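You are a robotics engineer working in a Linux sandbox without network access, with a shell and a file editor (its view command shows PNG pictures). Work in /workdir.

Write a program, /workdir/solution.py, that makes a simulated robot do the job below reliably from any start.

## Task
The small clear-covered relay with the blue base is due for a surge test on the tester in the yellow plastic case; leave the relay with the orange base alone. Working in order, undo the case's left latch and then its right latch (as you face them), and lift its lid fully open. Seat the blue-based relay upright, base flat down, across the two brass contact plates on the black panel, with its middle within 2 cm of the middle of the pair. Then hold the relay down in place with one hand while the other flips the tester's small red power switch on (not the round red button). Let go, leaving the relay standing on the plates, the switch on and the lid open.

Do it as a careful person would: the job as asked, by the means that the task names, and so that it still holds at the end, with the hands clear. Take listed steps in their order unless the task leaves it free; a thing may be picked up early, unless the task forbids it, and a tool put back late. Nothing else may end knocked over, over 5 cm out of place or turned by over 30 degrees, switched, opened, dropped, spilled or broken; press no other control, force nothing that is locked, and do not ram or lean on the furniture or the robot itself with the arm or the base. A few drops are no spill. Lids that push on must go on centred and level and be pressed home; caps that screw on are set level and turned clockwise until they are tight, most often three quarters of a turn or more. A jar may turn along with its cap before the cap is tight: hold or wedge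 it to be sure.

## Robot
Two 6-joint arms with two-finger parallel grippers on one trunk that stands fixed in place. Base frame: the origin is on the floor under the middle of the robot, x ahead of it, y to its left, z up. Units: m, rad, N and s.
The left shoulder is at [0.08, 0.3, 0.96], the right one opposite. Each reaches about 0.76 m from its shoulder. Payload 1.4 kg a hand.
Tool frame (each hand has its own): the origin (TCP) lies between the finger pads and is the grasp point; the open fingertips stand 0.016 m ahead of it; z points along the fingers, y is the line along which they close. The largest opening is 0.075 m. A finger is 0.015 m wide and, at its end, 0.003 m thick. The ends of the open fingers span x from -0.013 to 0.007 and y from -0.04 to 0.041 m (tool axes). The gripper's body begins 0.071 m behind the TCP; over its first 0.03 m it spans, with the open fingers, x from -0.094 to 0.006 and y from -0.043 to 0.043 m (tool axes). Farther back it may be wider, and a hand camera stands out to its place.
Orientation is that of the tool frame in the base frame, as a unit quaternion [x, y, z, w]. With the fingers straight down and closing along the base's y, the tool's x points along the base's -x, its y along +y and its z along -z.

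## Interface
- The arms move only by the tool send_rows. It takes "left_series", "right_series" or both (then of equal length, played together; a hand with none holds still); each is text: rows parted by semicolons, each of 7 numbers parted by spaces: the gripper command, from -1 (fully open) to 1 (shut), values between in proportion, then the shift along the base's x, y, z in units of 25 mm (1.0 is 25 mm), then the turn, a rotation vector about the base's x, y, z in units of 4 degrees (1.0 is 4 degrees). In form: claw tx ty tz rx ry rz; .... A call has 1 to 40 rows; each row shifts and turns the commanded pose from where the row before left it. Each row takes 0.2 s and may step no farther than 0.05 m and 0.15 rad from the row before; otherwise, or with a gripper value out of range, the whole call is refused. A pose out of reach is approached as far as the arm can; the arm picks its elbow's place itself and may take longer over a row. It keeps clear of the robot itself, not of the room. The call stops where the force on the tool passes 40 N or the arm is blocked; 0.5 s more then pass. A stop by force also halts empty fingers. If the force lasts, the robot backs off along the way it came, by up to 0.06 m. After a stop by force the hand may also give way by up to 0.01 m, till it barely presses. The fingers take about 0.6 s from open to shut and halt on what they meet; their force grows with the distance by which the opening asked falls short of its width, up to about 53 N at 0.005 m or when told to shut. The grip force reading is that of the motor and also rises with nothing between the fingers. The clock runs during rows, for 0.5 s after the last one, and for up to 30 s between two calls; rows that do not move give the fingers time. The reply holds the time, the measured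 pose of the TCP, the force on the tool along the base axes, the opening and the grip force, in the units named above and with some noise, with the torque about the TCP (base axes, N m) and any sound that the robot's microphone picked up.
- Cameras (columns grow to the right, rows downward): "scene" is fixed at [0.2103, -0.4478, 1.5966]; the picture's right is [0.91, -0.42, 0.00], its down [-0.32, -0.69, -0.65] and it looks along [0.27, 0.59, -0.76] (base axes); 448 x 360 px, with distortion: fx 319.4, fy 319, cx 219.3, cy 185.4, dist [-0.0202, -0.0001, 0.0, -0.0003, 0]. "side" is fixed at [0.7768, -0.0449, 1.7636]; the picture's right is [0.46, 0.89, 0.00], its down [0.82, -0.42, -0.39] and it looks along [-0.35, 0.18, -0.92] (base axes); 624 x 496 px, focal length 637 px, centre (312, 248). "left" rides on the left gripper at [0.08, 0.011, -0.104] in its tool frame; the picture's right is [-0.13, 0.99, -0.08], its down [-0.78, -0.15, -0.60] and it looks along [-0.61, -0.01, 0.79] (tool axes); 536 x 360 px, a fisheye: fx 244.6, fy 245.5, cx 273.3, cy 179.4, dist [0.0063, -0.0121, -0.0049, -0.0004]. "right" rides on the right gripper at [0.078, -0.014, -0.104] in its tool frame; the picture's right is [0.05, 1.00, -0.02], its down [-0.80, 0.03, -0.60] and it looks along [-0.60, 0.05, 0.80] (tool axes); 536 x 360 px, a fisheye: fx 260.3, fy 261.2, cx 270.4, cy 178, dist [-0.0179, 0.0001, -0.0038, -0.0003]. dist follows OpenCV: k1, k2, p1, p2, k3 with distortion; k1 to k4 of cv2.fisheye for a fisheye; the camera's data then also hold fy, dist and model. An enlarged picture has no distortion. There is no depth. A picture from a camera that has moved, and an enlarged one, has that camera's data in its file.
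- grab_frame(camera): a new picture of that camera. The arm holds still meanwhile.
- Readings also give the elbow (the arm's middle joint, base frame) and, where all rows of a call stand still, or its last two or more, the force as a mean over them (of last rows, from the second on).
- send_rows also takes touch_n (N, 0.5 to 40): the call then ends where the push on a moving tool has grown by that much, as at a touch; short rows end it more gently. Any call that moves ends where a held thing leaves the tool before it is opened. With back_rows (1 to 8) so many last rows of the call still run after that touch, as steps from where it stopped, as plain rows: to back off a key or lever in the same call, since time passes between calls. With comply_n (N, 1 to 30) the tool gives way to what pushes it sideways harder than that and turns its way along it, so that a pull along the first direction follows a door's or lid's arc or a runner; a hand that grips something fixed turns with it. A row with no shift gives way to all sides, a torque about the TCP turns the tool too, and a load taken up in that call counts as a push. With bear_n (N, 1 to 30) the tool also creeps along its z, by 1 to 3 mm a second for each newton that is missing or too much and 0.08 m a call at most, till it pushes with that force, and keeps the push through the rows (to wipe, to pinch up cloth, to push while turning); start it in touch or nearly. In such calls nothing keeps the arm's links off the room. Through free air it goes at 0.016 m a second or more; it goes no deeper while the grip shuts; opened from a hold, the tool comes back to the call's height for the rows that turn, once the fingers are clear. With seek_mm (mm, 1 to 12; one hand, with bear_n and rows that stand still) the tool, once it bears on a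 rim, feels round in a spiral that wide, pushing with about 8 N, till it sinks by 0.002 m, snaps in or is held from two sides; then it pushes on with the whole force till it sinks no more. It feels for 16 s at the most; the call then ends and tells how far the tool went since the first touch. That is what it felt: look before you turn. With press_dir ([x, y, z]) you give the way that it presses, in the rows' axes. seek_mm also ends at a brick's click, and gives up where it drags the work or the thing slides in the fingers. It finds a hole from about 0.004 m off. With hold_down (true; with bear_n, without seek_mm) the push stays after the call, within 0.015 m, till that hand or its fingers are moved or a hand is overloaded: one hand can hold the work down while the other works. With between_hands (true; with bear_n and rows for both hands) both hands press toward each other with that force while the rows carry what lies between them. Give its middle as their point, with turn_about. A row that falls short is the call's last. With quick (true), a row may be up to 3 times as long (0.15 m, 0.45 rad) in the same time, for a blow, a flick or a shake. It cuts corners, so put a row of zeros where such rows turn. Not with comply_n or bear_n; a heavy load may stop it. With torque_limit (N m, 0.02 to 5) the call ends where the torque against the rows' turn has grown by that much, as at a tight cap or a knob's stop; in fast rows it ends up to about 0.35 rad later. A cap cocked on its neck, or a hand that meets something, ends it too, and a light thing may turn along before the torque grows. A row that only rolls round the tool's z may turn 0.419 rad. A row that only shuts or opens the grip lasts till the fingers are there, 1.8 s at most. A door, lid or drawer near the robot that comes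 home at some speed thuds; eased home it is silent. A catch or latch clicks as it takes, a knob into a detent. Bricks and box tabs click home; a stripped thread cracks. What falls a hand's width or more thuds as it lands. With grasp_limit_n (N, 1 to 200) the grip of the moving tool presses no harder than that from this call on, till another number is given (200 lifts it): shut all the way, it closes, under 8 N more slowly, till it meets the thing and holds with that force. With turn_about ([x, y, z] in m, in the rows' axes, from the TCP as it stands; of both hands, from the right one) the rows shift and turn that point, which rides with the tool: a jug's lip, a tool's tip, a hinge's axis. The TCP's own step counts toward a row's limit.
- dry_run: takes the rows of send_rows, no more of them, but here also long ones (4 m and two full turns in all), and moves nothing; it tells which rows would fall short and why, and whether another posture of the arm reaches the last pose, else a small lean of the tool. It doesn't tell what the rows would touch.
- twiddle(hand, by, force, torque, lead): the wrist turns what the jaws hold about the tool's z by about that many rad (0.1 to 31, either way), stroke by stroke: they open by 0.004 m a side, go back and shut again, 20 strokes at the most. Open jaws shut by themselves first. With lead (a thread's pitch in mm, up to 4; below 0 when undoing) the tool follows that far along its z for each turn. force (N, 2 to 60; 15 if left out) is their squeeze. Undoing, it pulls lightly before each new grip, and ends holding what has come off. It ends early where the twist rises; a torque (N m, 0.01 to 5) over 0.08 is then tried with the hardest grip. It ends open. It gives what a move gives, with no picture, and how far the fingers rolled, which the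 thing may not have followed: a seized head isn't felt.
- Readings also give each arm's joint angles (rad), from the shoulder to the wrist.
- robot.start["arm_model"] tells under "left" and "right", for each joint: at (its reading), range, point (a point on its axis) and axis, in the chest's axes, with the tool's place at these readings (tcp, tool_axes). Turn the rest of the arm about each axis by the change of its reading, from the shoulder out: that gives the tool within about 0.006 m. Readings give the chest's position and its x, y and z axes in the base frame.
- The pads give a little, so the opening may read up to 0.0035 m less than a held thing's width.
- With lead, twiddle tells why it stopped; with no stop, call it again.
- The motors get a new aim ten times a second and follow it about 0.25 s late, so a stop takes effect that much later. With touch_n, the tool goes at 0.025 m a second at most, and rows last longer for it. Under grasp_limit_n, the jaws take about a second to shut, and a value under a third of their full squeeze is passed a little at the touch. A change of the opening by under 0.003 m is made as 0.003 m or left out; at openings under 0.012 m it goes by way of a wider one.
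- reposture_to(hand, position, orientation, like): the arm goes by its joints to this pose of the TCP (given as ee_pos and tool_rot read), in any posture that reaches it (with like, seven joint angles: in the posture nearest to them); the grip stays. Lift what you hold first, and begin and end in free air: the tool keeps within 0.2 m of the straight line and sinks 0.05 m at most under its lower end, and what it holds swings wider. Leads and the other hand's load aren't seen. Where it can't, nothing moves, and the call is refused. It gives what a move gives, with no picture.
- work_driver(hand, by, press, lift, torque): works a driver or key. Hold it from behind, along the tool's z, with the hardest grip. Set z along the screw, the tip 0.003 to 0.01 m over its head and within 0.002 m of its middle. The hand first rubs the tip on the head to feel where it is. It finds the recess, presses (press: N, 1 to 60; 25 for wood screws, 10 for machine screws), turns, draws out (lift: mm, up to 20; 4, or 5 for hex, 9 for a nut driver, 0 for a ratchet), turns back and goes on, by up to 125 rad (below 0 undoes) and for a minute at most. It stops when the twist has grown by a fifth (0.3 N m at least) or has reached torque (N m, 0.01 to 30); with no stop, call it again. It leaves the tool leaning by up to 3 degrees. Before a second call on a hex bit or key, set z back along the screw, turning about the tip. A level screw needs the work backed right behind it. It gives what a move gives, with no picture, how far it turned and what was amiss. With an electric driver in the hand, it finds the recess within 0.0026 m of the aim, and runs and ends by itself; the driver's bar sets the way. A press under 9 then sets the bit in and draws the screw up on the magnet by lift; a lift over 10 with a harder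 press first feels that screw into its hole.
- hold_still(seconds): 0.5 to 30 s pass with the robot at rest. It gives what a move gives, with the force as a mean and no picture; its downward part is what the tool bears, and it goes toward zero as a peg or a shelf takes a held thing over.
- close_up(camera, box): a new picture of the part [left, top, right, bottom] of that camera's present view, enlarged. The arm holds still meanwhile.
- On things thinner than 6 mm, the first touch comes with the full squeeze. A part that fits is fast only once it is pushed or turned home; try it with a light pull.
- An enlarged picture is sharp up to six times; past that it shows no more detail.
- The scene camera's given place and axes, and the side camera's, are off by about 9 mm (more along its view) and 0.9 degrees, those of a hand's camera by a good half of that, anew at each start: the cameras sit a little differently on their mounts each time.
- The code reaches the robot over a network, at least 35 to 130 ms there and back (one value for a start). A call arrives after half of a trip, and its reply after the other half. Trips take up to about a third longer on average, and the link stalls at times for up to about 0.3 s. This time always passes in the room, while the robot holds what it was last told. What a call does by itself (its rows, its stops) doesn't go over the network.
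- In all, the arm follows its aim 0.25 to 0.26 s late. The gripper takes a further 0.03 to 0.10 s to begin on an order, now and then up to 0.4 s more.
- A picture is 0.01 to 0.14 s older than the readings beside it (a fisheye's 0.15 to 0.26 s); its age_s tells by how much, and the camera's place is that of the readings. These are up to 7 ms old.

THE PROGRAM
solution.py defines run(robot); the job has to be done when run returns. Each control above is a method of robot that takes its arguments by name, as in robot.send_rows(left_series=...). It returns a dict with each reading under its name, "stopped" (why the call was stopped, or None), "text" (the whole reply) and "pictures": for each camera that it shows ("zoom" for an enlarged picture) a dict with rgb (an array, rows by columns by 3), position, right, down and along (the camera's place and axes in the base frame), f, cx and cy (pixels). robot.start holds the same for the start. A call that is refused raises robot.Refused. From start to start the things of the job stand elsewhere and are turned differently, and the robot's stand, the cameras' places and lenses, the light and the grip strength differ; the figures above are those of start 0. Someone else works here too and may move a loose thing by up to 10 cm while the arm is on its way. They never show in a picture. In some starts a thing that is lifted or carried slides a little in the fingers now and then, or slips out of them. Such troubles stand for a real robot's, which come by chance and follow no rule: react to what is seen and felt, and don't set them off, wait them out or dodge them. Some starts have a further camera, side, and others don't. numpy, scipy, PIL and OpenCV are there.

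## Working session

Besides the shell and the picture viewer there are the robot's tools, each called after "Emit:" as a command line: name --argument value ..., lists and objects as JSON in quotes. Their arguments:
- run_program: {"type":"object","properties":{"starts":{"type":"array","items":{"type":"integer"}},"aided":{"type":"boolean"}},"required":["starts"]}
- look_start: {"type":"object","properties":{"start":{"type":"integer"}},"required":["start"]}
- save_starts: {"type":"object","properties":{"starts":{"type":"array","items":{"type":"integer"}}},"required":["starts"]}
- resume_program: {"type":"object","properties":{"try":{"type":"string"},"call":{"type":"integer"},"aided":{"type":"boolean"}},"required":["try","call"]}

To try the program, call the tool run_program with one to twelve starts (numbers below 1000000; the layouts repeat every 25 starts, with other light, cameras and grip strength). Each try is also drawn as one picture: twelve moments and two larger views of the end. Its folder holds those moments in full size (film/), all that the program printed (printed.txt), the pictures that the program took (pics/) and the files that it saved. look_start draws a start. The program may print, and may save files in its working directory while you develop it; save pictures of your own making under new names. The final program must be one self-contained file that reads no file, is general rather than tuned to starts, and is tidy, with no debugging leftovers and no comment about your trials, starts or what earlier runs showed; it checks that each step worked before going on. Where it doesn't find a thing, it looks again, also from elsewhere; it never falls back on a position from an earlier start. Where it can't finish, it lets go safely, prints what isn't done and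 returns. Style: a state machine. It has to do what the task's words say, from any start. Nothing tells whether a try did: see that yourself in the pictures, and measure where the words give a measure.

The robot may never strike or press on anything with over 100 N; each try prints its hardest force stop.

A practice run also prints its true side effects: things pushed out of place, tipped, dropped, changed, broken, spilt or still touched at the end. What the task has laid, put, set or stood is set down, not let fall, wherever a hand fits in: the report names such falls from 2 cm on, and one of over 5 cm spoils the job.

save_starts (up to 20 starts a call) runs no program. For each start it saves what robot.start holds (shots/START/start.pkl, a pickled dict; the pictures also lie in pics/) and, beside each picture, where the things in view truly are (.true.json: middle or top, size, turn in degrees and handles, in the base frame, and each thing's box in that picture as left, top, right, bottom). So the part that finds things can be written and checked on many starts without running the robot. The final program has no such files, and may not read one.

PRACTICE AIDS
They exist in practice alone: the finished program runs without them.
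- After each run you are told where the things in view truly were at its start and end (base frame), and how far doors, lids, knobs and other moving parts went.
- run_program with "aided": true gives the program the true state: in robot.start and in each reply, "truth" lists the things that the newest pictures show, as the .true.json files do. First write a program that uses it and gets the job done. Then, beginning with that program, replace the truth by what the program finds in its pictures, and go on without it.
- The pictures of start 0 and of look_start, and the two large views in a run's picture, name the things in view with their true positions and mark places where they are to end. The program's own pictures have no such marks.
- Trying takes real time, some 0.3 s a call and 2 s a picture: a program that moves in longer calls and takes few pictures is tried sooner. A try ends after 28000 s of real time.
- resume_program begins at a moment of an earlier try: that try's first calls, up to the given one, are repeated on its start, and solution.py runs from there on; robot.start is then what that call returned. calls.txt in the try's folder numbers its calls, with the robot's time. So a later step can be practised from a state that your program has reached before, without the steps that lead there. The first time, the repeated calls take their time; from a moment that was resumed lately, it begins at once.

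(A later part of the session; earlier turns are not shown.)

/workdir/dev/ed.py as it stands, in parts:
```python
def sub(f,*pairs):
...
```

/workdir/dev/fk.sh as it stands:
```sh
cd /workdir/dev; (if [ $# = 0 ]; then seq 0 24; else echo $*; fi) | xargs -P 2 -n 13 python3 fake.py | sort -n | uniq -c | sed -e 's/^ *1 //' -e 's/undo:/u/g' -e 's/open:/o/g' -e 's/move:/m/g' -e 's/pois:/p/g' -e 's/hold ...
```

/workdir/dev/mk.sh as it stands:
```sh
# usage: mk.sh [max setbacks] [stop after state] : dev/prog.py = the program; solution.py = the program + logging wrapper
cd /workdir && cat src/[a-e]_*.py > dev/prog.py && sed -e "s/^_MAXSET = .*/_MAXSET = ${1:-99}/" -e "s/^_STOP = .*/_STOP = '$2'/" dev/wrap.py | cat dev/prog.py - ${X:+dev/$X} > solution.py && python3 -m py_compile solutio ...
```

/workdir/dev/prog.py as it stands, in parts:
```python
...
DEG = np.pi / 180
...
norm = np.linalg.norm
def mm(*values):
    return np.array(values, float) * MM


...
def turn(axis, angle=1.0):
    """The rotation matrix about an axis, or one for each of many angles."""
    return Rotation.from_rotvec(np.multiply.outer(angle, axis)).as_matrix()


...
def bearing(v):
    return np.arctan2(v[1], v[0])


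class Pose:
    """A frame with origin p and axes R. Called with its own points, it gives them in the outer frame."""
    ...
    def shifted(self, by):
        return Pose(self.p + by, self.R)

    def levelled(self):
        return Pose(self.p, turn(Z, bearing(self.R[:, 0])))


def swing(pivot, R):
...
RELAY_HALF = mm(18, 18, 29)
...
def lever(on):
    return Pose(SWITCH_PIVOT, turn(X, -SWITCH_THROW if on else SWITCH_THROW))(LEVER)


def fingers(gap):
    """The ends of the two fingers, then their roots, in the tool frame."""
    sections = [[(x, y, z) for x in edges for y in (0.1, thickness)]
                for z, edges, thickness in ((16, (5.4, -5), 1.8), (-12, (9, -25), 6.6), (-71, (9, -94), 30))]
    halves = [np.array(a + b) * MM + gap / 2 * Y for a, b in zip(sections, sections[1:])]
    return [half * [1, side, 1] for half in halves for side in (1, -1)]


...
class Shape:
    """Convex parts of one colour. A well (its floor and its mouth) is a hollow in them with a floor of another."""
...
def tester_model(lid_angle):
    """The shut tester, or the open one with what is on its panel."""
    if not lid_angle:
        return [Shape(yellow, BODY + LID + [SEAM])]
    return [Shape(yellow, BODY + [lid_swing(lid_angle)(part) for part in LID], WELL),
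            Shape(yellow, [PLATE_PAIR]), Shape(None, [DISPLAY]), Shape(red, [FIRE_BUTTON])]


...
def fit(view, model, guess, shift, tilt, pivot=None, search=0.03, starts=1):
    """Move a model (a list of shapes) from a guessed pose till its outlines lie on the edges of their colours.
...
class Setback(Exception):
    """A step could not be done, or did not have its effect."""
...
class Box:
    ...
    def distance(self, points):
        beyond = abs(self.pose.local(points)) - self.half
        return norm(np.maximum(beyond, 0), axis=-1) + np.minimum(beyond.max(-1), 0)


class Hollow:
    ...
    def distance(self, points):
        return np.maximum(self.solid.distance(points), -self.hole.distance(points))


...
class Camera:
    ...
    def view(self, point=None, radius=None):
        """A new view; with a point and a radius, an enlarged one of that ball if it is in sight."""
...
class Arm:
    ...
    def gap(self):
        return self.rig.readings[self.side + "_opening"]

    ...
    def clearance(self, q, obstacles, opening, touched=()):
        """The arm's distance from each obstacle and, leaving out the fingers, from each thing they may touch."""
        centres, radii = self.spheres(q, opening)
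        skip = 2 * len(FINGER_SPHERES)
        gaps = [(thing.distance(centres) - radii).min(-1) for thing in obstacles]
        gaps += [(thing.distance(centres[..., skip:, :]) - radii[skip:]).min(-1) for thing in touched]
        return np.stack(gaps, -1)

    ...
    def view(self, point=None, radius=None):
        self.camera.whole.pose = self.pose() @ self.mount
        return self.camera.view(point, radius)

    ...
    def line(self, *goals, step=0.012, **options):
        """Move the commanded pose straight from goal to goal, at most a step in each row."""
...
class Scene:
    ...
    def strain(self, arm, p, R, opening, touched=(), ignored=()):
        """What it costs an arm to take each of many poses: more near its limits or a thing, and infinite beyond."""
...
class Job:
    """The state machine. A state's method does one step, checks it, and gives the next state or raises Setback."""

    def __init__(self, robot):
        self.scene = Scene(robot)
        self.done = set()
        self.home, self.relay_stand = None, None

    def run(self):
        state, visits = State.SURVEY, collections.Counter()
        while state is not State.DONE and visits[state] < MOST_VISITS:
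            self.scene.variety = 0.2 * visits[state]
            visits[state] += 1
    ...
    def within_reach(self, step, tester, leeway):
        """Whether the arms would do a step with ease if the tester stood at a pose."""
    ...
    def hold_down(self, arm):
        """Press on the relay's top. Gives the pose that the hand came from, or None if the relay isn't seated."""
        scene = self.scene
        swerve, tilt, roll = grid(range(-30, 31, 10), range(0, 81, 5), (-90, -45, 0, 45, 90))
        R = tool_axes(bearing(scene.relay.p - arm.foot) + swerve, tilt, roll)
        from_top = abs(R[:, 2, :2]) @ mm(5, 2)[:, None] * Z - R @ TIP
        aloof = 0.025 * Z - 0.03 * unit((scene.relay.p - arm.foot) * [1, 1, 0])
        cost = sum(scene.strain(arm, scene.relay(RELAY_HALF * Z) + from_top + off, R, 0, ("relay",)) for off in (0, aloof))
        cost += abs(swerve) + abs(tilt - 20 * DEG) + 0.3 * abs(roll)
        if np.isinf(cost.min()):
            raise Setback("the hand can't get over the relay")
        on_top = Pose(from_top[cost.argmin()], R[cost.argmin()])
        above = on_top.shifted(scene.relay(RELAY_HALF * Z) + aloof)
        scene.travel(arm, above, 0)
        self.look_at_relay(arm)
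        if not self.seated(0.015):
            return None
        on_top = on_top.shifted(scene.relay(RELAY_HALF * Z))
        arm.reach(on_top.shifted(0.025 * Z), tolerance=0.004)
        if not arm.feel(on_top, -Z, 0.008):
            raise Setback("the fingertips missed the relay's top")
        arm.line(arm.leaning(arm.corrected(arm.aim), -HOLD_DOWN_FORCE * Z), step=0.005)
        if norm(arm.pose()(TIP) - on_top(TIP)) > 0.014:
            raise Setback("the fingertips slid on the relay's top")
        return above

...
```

```bash
cd /workdir/dev && python3 - <<'E'
import ast,re,collections
src=open('prog.py').read()
t=ast.parse(src)
defs=set()
for n in ast.walk(t):
    if isinstance(n,(ast.FunctionDef,ast.ClassDef)): defs.add(n.name)
for n in t.body:
    if isinstance(n,ast.Assign):
        for x in ast.walk(n.targets[0]):
            if isinstance(x,ast.Name): defs.add(x.id)
    if isinstance(n,(ast.Import,ast.ImportFrom)):
        for a in n.names: defs.add(a.asname or a.name)
words=collections.Counter(re.findall(r'\w+',src))
print([d for d in sorted(defs) if words[d]<2])
print('long lines',[(i+1,len(l)) for i,l in enumerate(src.split('\n')) if len(l)>120])
E
python3 -m pyflakes prog.py 2>&1 | head; cat ../src/b_sight.py
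```

```text
['__call__', '__matmul__', 'bring_near', 'check', 'left_latch', 'levelled', 'make_room', 'open_lid', 'right_latch', 'seat_relay', 'survey', 'switch_on']
long lines [(373, 122), (390, 121), (442, 123), (730, 121), (890, 122), (896, 121), (977, 122), (990, 122), (1062, 124), (1193, 129), (1214, 122), (1325, 125), (1412, 132), (1520, 123), (1540, 121), (1568, 135)]
python3.13: No module named pyflakes


# ------------------------------------------------------------------------------------------------------- sight

def yellow(r, g, b):
    return np.minimum(np.minimum(r - b, 2.5 * (g - b)), 4 * (r - 0.9 * g)) / (r + 100)


def not_yellow(r, g, b):
    return 0.4 - yellow(r, g, b)


def blue(r, g, b):
    return np.minimum(b - r, 2 * (b - g)) / (b + 15)


def red(r, g, b):
    return (r - g - 1.5 * np.maximum(g - b, 0)) / (r + 30)


def orange(r, g, b):
    return np.minimum(r - b, 2 * (r - 1.3 * g)) / (r + 30)


class View:
    """A picture with the pose and the lens of the camera that took it."""

    def __init__(self, picture):
        axes = np.column_stack([picture[key] for key in ("right", "down", "along")])
        self.pose = Pose(picture["position"], Rotation.from_matrix(axes).as_matrix())
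        self.rgb = cv2.GaussianBlur(np.asarray(picture["rgb"], np.float32), (0, 0), 0.7)
        self.size = np.array(self.rgb.shape[1::-1])
        self.f = picture["f"]
        self.focal = np.array([self.f, picture.get("fy", self.f)])
        self.centre = np.array([picture["cx"], picture["cy"]]) - 0.5
        self.fisheye = picture.get("model") == "fisheye"
        self.dist = np.array(picture.get("dist", (0, 0)), float)[:4 if self.fisheye else 2]
        self.hidden = []
        self.edge_of_field = np.cos(0.47 * self.size[0] / self.f) if self.fisheye else 0.0

    def spread(self, angle):
        """How far from the picture's centre, in focal lengths, the lens puts a ray at an angle to its axis."""
        r = np.minimum(angle, 1.45) if self.fisheye else np.tan(np.minimum(angle, 1.3))
        return r * (1 + sum(k * np.minimum(r, 1.3) ** (2 * i + 2) for i, k in enumerate(self.dist)))

    def project(self, points):
        d = self.pose.local(points)
        angle = np.arctan2(norm(d[..., :2], axis=-1), d[..., 2])
        return self.centre + self.focal * unit(d[..., :2]) * self.spread(angle)[..., None]

    def rays(self, pixels):
        flat, table = (pixels - self.centre) / self.focal, np.linspace(0, 1.3, 500)
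        angle = np.interp(norm(flat, axis=-1), self.spread(table), table)[..., None]
        return np.concatenate([unit(flat) * np.sin(angle), np.cos(angle)], -1) @ self.pose.R.T

    def hide(self, parts):
        """The same view, disregarding the picture where these convex parts are."""
        view = copy.copy(self)
        view.hidden = self.hidden + [Cone(self.pose.local(part), np.zeros(3)) for part in parts]
        return view

    def sample(self, points):
        """Red, green and blue as seen toward rows of points; NaN outside the picture and where it is hidden."""
        pixels = self.project(points).astype(np.float32)
        seen = cv2.remap(self.rgb, pixels, None, cv2.INTER_LINEAR, borderValue=(np.nan,) * 3)
        rays = unit(self.pose.local(points))
        seen[covered(self.hidden, rays, 4 / self.f) | (rays[..., 2] < self.edge_of_field)] = np.nan
        return np.moveaxis(seen, -1, 0)


class Cone:
    """The outline of a convex part as seen from an eye: its corners, and the outward normal of each side."""

    def __init__(self, part, eye):
        rays = part - eye
        axis = unit(unit(rays).mean(0))
        for _ in range(20):
            worst = unit(rays[np.argmin(unit(rays) @ axis)])
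            if worst @ axis > 0.05:
                break
            axis = unit(axis + 0.1 * worst)
        u = unit(np.cross(axis, np.eye(3)[np.argmin(abs(axis))]))
        flat = rays @ np.column_stack([u, np.cross(axis, u)]) / np.maximum(rays @ axis, 1e-4)[:, None]
        self.corners = rays[cv2.convexHull(flat.astype(np.float32), returnPoints=False).ravel()]
        self.normals = unit(np.cross(np.roll(self.corners, -1, 0), self.corners))

    def covers(self, rays, slack=0.0):
        return (unit(rays) @ self.normals.T).max(-1) < slack

    def rim(self, spacing):
        """Rays spread evenly along the outline, with their normals."""
        ends = np.roll(self.corners, -1, 0)
        spans = norm(unit(ends) - unit(self.corners), axis=1)
        place = np.interp(np.arange(spacing / 2, spans.sum(), spacing), np.r_[0, spans.cumsum()],
                          np.arange(len(spans) + 1))
        side, share = place.astype(int), (place % 1)[:, None]
        a, b = self.corners[side], ends[side]
        weight_a, weight_b = (1 - share) / norm(a, axis=1)[:, None], share / norm(b, axis=1)[:, None]
        return (a * weight_a + b * weight_b) / (weight_a + weight_b), self.normals[side]


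def covered(cones, rays, slack=0.0):
    hit = np.zeros(rays.shape[:-1], bool)
    for cone in cones:
        hit |= cone.covers(rays, slack)
    return hit


EDGE_PLACES = np.arange(-8, 9)


def edge_profiles(view, colour, points, normals, step):
    """How clearly a colour (None: any) ends at EDGE_PLACES, in steps of that angle along each point's normal."""
    rays = points - view.pose.p
    across = points[:, None] + (normals * norm(rays, axis=1)[:, None])[:, None] * np.arange(-11.5, 12)[:, None] * step
    one, two = (view.sample(across + side * step * np.cross(rays, normals)[:, None]) for side in (-0.7, 0.7))
    seen = (one + two) / 2
    strength = norm(sliding_window_view(seen, 8, axis=2) @ [0, 0, 0.2, 0.8, -0.8, -0.2, 0, 0], axis=0)
    slant = norm(sliding_window_view(one - two, 8, axis=2) @ [0, 0, 0, 0.5, 0.5, 0, 0, 0], axis=0)
    strength = np.maximum(strength - (1 if colour else 2.5) * slant, 0)
    strength /= norm(np.nan_to_num(seen), axis=0).max(1, keepdims=True) + 30
    if colour:
        tint = sliding_window_view(np.log(np.clip(colour(*seen), 0.08, 1) + 0.1), 8, axis=1)
        strength *= np.clip((tint[..., :3].max(-1) - tint[..., 5:].mean(-1)) / 0.4, 0, 1)
    else:
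        strength = np.maximum(strength - 0.015, 0)
    nearby = sliding_window_view(np.pad(strength, ((0, 0), (2, 2)), "edge"), 5, axis=1).max(-1)
    return (strength / (nearby + 1e-6)) ** 3 * nearby / (nearby + 0.02)


class Shape:
    """Convex parts of one colour. A well (its floor and its mouth) is a hollow in them with a floor of another."""

    def __init__(self, colour, parts, well=()):
        self.colour, self.parts, self.well = colour, parts, well

    def outline(self, eye, spacing):
        """Points round the shape as seen from an eye, and the normals that lead off the shape there."""
        cones, well = [Cone(part, eye) for part in self.parts], [Cone(part, eye) for part in self.well]
        found = []
        for cone in cones:
            rays, normals = cone.rim(spacing)
            free = ~covered([other for other in cones if other is not cone], rays, -1e-5)
            found.append(np.hstack([rays + eye, normals])[free])
        for cone, other in zip(well, well[::-1]):
            rays, normals = cone.rim(spacing)
            found.append(np.hstack([rays + eye, -normals])[other.covers(rays)])
        return np.hsplit(np.vstack(found), 2)

    def trace(self, view, pose, spacing, step):
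        """The outline of the shape at a pose, and the edges that a view has near it."""
        points, normals = self.outline(pose.local(view.pose.p), spacing)
        points, normals = pose(points), normals @ pose.R.T
        return points, normals, edge_profiles(view, self.colour, points, normals, step)


class Band(Shape):
    """The sides of a relay's base that face the eye. Their short ends tell the most, so those count several times."""

    def outline(self, eye, spacing):
        facing = [side for side in self.parts if unit(eye - side.mean(0))[:2] @ unit(side.mean(0)[:2]) > 0.15]
        points, normals = Shape(self.colour, facing or [RELAY_BASE]).outline(eye, spacing / 2)
        counts = np.where(abs(normals[:, 2]) < 0.2, 4 if facing else 1, 1)
        return np.repeat(points, counts, 0), np.repeat(normals, counts, 0)


def tester_model(lid_angle):
    """The shut tester, or the open one with what is on its panel."""
    if not lid_angle:
        return [Shape(yellow, BODY + LID + [SEAM])]
    return [Shape(yellow, BODY + [lid_swing(lid_angle)(part) for part in LID], WELL),
            Shape(yellow, [PLATE_PAIR]), Shape(None, [DISPLAY]), Shape(red, [FIRE_BUTTON])]


def relay_model(colour, close=False):
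    """A relay. From close by, the top of its base is left out: the cover takes its colour away."""
    return [Shape(None, [RELAY_BASE, RELAY_COVER]), Band(colour, RELAY_SIDES) if close else Shape(colour, [RELAY_BASE])]


def fit(view, model, guess, shift, tilt, pivot=None, search=0.03, starts=1):
    """Move a model (a list of shapes) from a guessed pose till its outlines lie on the edges of their colours.

    shift and tilt tell how far the guess may be off, along and about the base's axes (about the pivot), and search
    tells that as an angle in the picture. Gives the pose and its support: how much of the outline lies on an edge.
    """
    pivot = guess.p if pivot is None else pivot
    spread = np.r_[np.broadcast_to(shift, 3), np.broadcast_to(tilt, 3)]
    pixel = 1 / view.f
    spacing = np.arctan(norm(np.ptp(np.vstack(model[0].parts), axis=0)) / norm(guess.p - view.pose.p)) / 100

    def moved(change):
        return swing(pivot, turn(change[3:] * spread[3:])).shifted(change[:3] * spread[:3]) @ guess

    results = []
    for change in np.vstack([np.zeros(6), np.random.default_rng(0).normal(0, 0.7, (starts - 1, 6))]):
        for step in np.r_[np.geomspace(max(search / 6, pixel), pixel, 5), pixel]:
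            pose, before = moved(change), change
            traces = [shape.trace(view, pose, spacing, step) for shape in model]
            points, normals, edges = (np.vstack(column) for column in zip(*traces))
            in_view, edges = np.isfinite(edges[:, 8]).sum(), np.nan_to_num(edges)
            slopes = np.hstack([normals, np.cross(points - pivot, normals)]) * spread
            slopes /= norm(points - view.pose.p, axis=1)[:, None] * step
            for width in np.geomspace(4, 1, 12):
                apart = EDGE_PLACES - (slopes @ (change - before))[:, None]
                pull = edges * np.exp(-(apart / width) ** 2 / 2)
                miss = (pull * apart).sum(1) / (pull.sum(1) + 1e-9)
                weighted = slopes.T * 0.1 * pull.max(1)
                change = change + np.linalg.solve(weighted @ slopes + np.eye(6), weighted @ miss - change)
        support = (edges * (abs(apart) < 1.5)).max(1).sum() / max(in_view, 0.3 * len(points))
        results.append((moved(change), support - 0.003 * change @ change))
    return best_of(results)


def blobs(view, mask):
    """The patches of a mask, largest first: the ray to each and its solid angle."""
    _, _, stats, middles = cv2.connectedComponentsWithStats(mask.astype(np.uint8))
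    rays, beside, below = (view.rays(middles[1:] + pixel) for pixel in ((0, 0), (1, 0), (0, 1)))
    sizes = stats[1:, cv2.CC_STAT_AREA] * norm(np.cross(beside - rays, below - rays), axis=1)
    return [(rays[i], sizes[i]) for i in np.argsort(-sizes)[:40] if not covered(view.hidden, rays[i] @ view.pose.R)]


def best_of(findings):
    return max(findings, key=lambda finding: finding[1], default=(None, 0.0))


def find_tester(view):
    """The shut tester's pose, without any guess, and its support."""
    findings = []
    for ray, size in blobs(view, yellow(*cv2.split(view.rgb)) > 0.27)[:2]:
        shown_area = 0.066 * abs(ray[2]) + 0.042 * norm(ray[:2])
        for hidden_share in (0, 0.3):
            middle = view.pose.p + ray * np.sqrt(shown_area * (1 - hidden_share) / size)
            if norm(middle[:2]) < 1.2:
                findings += [fit(view, tester_model(0), Pose(middle - 0.072 * Z, turn(Z, yaw)), 0.1, 0.3 * Z, search=0.08)
                             for yaw in bearing(middle) + np.arange(-170, -9, 20) * DEG]
    return best_of(findings)


def resting_axes():
    """Guesses at the ways a relay can rest: upright (the first three), on its top, and on a side."""
    square, around = np.arange(3) * 30 * DEG, np.arange(12) * 30 * DEG
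    return np.vstack([turn(Z, square), turn(Z, square) @ turn(X, np.pi), turn(Z, around) @ turn(X, np.pi / 2)])


def relay_likeness(view, colour, pose):
    """From 0 to 1: whether a relay at a pose would have the colour on its base, and not on the far end of its cover."""
    eye = pose.local(view.pose.p)
    face = np.array([mm(18, y, -21) for y in range(-14, 15, 7)])
    sides = [face @ R.T for R in turn(Z, np.arange(4) * np.pi / 2) if eye @ R[:, 0] > 0.3 * norm(eye[:2])]
    top = np.array([mm(x, y, 29) for x in (-10, 0, 10) for y in (-10, 0, 10)])
    base_tint, top_tint = (np.nan_to_num(colour(*view.sample(pose(points)[None]))) for points in (np.vstack(sides), top))
    return np.clip((base_tint - max(np.median(top_tint), 0)) / 0.2, 0, 1).mean()


def find_relay(view, colour, tester, floor, inside, ways):
    """A relay with a base of that colour that rests at a height in the tester's frame, in a place that is inside."""
    tint = colour(*cv2.split(view.rgb))
    findings = []
    for ray, size in blobs(view, (tint > 0.17) & (tint > cv2.blur(np.maximum(tint, 0), (61, 61)) + 0.1)):
        for R in ways:
            middle_height = tester.p[2] + floor + abs(R[2]) @ RELAY_HALF
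            base = R @ (RELAY_BASE.mean(0) - 0.01 * unit(ray @ R * [1, 1, 0]))
            distance = (middle_height + base[2] - view.pose.p[2]) / min(ray[2], -0.01)
            guess = Pose(view.pose.p + ray * distance - base, R)
            if ray[2] < -0.15 and 2e-5 < size * distance ** 2 < 2.5e-3 and inside(tester.local(guess.p)):
                model = relay_model(colour, close=distance < 0.55)
                pose, support = fit(view, model, guess, mm(15, 15, 4), 0.4 * Z, search=0.015 / distance)
                in_view = np.isfinite(view.sample(pose(np.vstack([RELAY_BASE, RELAY_COVER]))[None])).mean()
                findings.append((pose, support * np.sqrt(in_view * relay_likeness(view, colour, pose))))
        if len(findings) > 50:
            break
    return best_of(findings)


def hasp_hangs_open(view, tester, name):
    """Whether a hasp's yellow legs and tab show against the table, swung down below their pivot."""
    frame = [(x, 0, r) for x in (-11, 11) for r in (34, 40, 46)] + [(x, -5, 51) for x in (-8, -4, 0, 4, 8)]
    beside = [(x, 0, r) for x in (-20, 20) for r in (34, 40, 46, 52)]
    body = [Cone(tester(part), view.pose.p) for part in BODY + LID]
    for angle in np.arange(100, 170, 4) * DEG:
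        points = (tester @ Pose(on_hasp(name, 0, 0), turn(X, angle)))(np.array(frame + beside) * MM)
        points = points + np.arange(-3, 4)[:, None, None] * MM * tester.R[:, 0]
        tint = np.ma.masked_invalid(np.maximum(yellow(*view.sample(points)), 0))
        tint[covered(body, points - view.pose.p, 0.01)] = np.ma.masked
        contrast = (tint[:, :len(frame)] - np.ma.median(tint[:, len(frame):]) - 0.08) / 0.12
        if np.ma.filled(contrast, 0).clip(0, 1).mean(1).max() > 0.6:
            return True
    return False


def lid_angle(sightings):
    """How far the lid stands open, from views that each come with the tester's pose in them."""
    def support(angle):
        return sum(fit(view, [Shape(yellow, LID)], tester @ lid_swing(angle), 0.001, 0, search=0.01)[1] ** 2
                   for view, tester in sightings)

    rough = max(np.arange(0, 106, 5) * DEG, key=support)
    return max(rough + np.arange(-4, 5) * DEG, key=support) if rough else 0.0


def find_lever(view, tester):
    """Whether the switch's red lever leans back (on), and the tester's pose as the lever tells it."""
    (off, off_support), (on, on_support) = (fit(view, [Shape(red, [lever(state)])], tester, 0.0015, 0) for state in (0, 1))
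    if max(off_support, on_support) < 0.25:
        return None, tester
    return (True, on) if on_support > off_support else (False, off)
```

```bash
cd /workdir/dev && cat ed.py && awk 'length>120 {print FILENAME": "FNR": "$0}' ../src/*.py
```

```text
def sub(f,*pairs):
    import glob
    p=glob.glob(f'/workdir/src/{f}_*.py')[0] if len(f)==1 else f; s=open(p).read()
    for pr in pairs:
        if len(pr)==2:
            assert s.count(pr[0])==1,(s.count(pr[0]),pr[0]); s=s.replace(*pr)
        else:
            assert s.count(pr[0])==1,(s.count(pr[0]),pr[0]); a=s.index(pr[0]); b=s.index(pr[1],a+1) if pr[1] else len(s); s=s[:a]+pr[2]+s[b:]
    open(p,'w').write(s)
../src/b_sight.py: 234:                 findings += [fit(view, tester_model(0), Pose(middle - 0.072 * Z, turn(Z, yaw)), 0.1, 0.3 * Z, search=0.08)
../src/b_sight.py: 251:     base_tint, top_tint = (np.nan_to_num(colour(*view.sample(pose(points)[None]))) for points in (np.vstack(sides), top))
../src/b_sight.py: 303:     (off, off_support), (on, on_support) = (fit(view, [Shape(red, [lever(state)])], tester, 0.0015, 0) for state in (0, 1))
../src/c_motion.py: 285:             return (self.clearance(q, obstacles, opening) > np.minimum((end_room + 4 * room * away).min(1), room)).all(1)
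../src/d_scene.py: 116:         pose, support = fit(view, [Shape(not_yellow, fingers(arm.gap())[:2])], Pose(), 0.008, 0.005, search=0.1, starts=3)
../src/d_scene.py: 122:         """Find where a hand really is from its picture of the tester; if not needed, only from a clear one. Gives it."""
../src/d_scene.py: 203:             return norm(p - mm(50, -120, 0)) < 0.38 and shell.distance(np.linspace(tester(p), view.pose.p, 100)).min() > 0
../src/d_scene.py: 216:         """Look for a relay with the fixed cameras and the nearer hand; if thorough, with both hands and farther round."""
../src/e_job.py: 54:     for R, height, opening, cost in ((across, 12, 56, 0), (across, 12, 46, 1.5), (across, -10, 46, 2), (endwise, 0, 72, 2)):
../src/e_job.py: 185:         arm.line(arm.pose().shifted(tester.R @ mm(0, -10, 0) - 0.02 * arm.pose().R[:, 2]), above.shifted(-0.01 * tester.R[:, 1]))
../src/e_job.py: 206:             + np.max([scene.strain(arm, p, R, 0.04, ("body",), ("lid",)) for p, R in arc[::5]], 0) for arm in scene.arms})
../src/e_job.py: 317:             serving = [shift for shift in shifts if all(self.within_reach(step, tester.shifted(shift), 0) for step in steps)]
../src/e_job.py: 404:             if arm is poised and norm((waiting @ arm.mount).p - (arm.pose() @ arm.mount).p) + norm(waiting.p - arm.pose().p) < 0.06:
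../src/e_job.py: 512:         cost = sum(scene.strain(arm, scene.relay(RELAY_HALF * Z) + from_top + off, R, 0, ("relay",)) for off in (0, aloof))
../src/e_job.py: 532:         """Feel for the lever, then push harder and harder till it clicks or gives. Gives how far the tips slid aside."""
../src/e_job.py: 560:             arm: sum(scene.strain(arm, p, R, 0.034, ("handle", "hasps", "body")) for p in way) + 2 * abs(swerve) + abs(tilt - 40 * DEG)
```

```bash
cd /workdir/dev && cp -r ../src ../src_bak036 && python3 - <<'E'
from ed import sub
sub('a',('''
    def levelled(self):
        return Pose(self.p, turn(Z, bearing(self.R[:, 0])))
''',''))
sub('b',
('''                findings += [fit(view, tester_model(0), Pose(middle - 0.072 * Z, turn(Z, yaw)), 0.1, 0.3 * Z, search=0.08)
                             for yaw in bearing(middle) + np.arange(-170, -9, 20) * DEG]
''','''                findings += [fit(view, tester_model(0), Pose(middle - 0.072 * Z, R), 0.1, 0.3 * Z, search=0.08)
                             for R in turn(Z, bearing(middle) + np.arange(-170, -9, 20) * DEG)]
'''),
('''    sides = [face @ R.T for R in turn(Z, np.arange(4) * np.pi / 2) if eye @ R[:, 0] > 0.3 * norm(eye[:2])]
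''','''    base = np.vstack([face @ R.T for R in turn(Z, np.arange(4) * np.pi / 2) if eye @ R[:, 0] > 0.3 * norm(eye[:2])])
'''),
('for points in (np.vstack(sides), top))','for points in (base, top))'),
('''    (off, off_support), (on, on_support) = (fit(view, [Shape(red, [lever(state)])], tester, 0.0015, 0) for state in (0, 1))
''','''    models = [[Shape(red, [lever(state)])] for state in (False, True)]
    (off, off_support), (on, on_support) = (fit(view, model, tester, 0.0015, 0) for model in models)
'''))
sub('c',('''            return (self.clearance(q, obstacles, opening) > np.minimum((end_room + 4 * room * away).min(1), room)).all(1)
''','''            needed = np.minimum((end_room + 4 * room * away).min(1), room)
            return (self.clearance(q, obstacles, opening) > needed).all(1)
'''))
sub('d',
('''        pose, support = fit(view, [Shape(not_yellow, fingers(arm.gap())[:2])], Pose(), 0.008, 0.005, search=0.1, starts=3)
''','''        fingertips = Shape(not_yellow, fingers(arm.gap())[:2])
        pose, support = fit(view, [fingertips], Pose(), 0.008, 0.005, search=0.1, starts=3)
'''),
('''"""Find where a hand really is from its picture of the tester; if not needed, only from a clear one. Gives it."""''',
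 '''"""Find where a hand really is from its view of the tester (if not needed, only from a clear one). Gives it."""'''),
('''            return norm(p - mm(50, -120, 0)) < 0.38 and shell.distance(np.linspace(tester(p), view.pose.p, 100)).min() > 0
''','''            sight_line = np.linspace(tester(p), view.pose.p, 100)
            return norm(p - mm(50, -120, 0)) < 0.38 and shell.distance(sight_line).min() > 0
'''),
('''if thorough, with both hands and farther round."""''','''if thorough, with both hands and all round."""'''))
sub('e',
('''    for R, height, opening, cost in ((across, 12, 56, 0), (across, 12, 46, 1.5), (across, -10, 46, 2), (endwise, 0, 72, 2)):
''','''    kinds = (across, 12, 56, 0), (across, 12, 46, 1.5), (across, -10, 46, 2), (endwise, 0, 72, 2)
    for R, height, opening, cost in kinds:
'''),
('''        arm.line(arm.pose().shifted(tester.R @ mm(0, -10, 0) - 0.02 * arm.pose().R[:, 2]), above.shifted(-0.01 * tester.R[:, 1]))
''','''        forward = tester.R @ mm(0, -10, 0)
        arm.line(arm.pose().shifted(forward - 0.02 * arm.pose().R[:, 2]), above.shifted(forward))
'''),
('''            + np.max([scene.strain(arm, p, R, 0.04, ("body",), ("lid",)) for p, R in arc[::5]], 0) for arm in scene.arms})
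''','''            + np.max([scene.strain(arm, p, R, 0.04, ("body",), ("lid",)) for p, R in arc[::5]], 0)
            for arm in scene.arms})
'''),
('''            serving = [shift for shift in shifts if all(self.within_reach(step, tester.shifted(shift), 0) for step in steps)]
''','''            serving = [shift for shift in shifts
                       if all(self.within_reach(step, tester.shifted(shift), 0) for step in steps)]
'''),
('''            if arm is poised and norm((waiting @ arm.mount).p - (arm.pose() @ arm.mount).p) + norm(waiting.p - arm.pose().p) < 0.06:
''','''            way = norm(waiting(arm.mount.p) - arm.pose()(arm.mount.p)) + norm(waiting.p - arm.pose().p)
            if arm is poised and way < 0.06:
'''),
('''        cost = sum(scene.strain(arm, scene.relay(RELAY_HALF * Z) + from_top + off, R, 0, ("relay",)) for off in (0, aloof))
''','''        top = scene.relay(RELAY_HALF * Z)
        cost = sum(scene.strain(arm, top + from_top + off, R, 0, ("relay",)) for off in (0, aloof))
'''),
('''        above = on_top.shifted(scene.relay(RELAY_HALF * Z) + aloof)
''','''        above = on_top.shifted(top + aloof)
'''),
('''"""Feel for the lever, then push harder and harder till it clicks or gives. Gives how far the tips slid aside."""''',
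 '''"""Feel for the lever, then push ever harder till it clicks or yields. Gives how far the tips slid aside."""'''),
('''            arm: sum(scene.strain(arm, p, R, 0.034, ("handle", "hasps", "body")) for p in way) + 2 * abs(swerve) + abs(tilt - 40 * DEG)
            + scene.strain(arm, way[1] + shift, R, 0.034, (), moving)
''','''            arm: sum(scene.strain(arm, p, R, 0.034, ("handle", "hasps", "body")) for p in way)
            + scene.strain(arm, way[1] + shift, R, 0.034, (), moving) + 2 * abs(swerve) + abs(tilt - 40 * DEG)
'''),
('''"""The state machine. A state's method does one step, checks it, and gives the next state or raises Setback."""''',
 '''"""The state machine.

    Each state has a method of its name, which does one step, checks it, and gives the next state or raises Setback.
    """'''))
E
sh mk.sh 8 && awk 'length>120' prog.py; OMP_NUM_THREADS=1 sh fk.sh 0 3 6 10 | cut -c1-160; cp prog.py ../solution.py; tail -5 ../solution.py
```

```text
0 uL-10/25 uR0/40 oL0/60(e0.87) [0 -50] sL0/40 mR-0/50 mR-30/50 mL-30/50 mL-40/50 pL0/50 hR13/65 [0 50] sL0/40 3s 117
3 uR0/25 uR0/25 oR0/55 mR-260/40 mR-10/40 [-20 -110] sR0/30 pL-20/50 hR6/20 [20 110] sR0/30 2s 113
6 uL-10/25 uL-20/40(e0.93) oL0/60 mL-53/45 mL-94/45 [-60 -190] sL0/40 pR-25/50 hL-87/25 [60 190] sL0/25 2s 121
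10 uR0/25 mR9/35 mR-100/35 uR0/30 oL-10/60 [-20 -40] sR0/40 mR-10/50 mR-10/50(e1.00) pL0/50 hR3/55 [18 36] sR0/40 3s 115
        scene.move_tester(tester.shifted(moved))


def run(robot):
    Job(robot).run()
```

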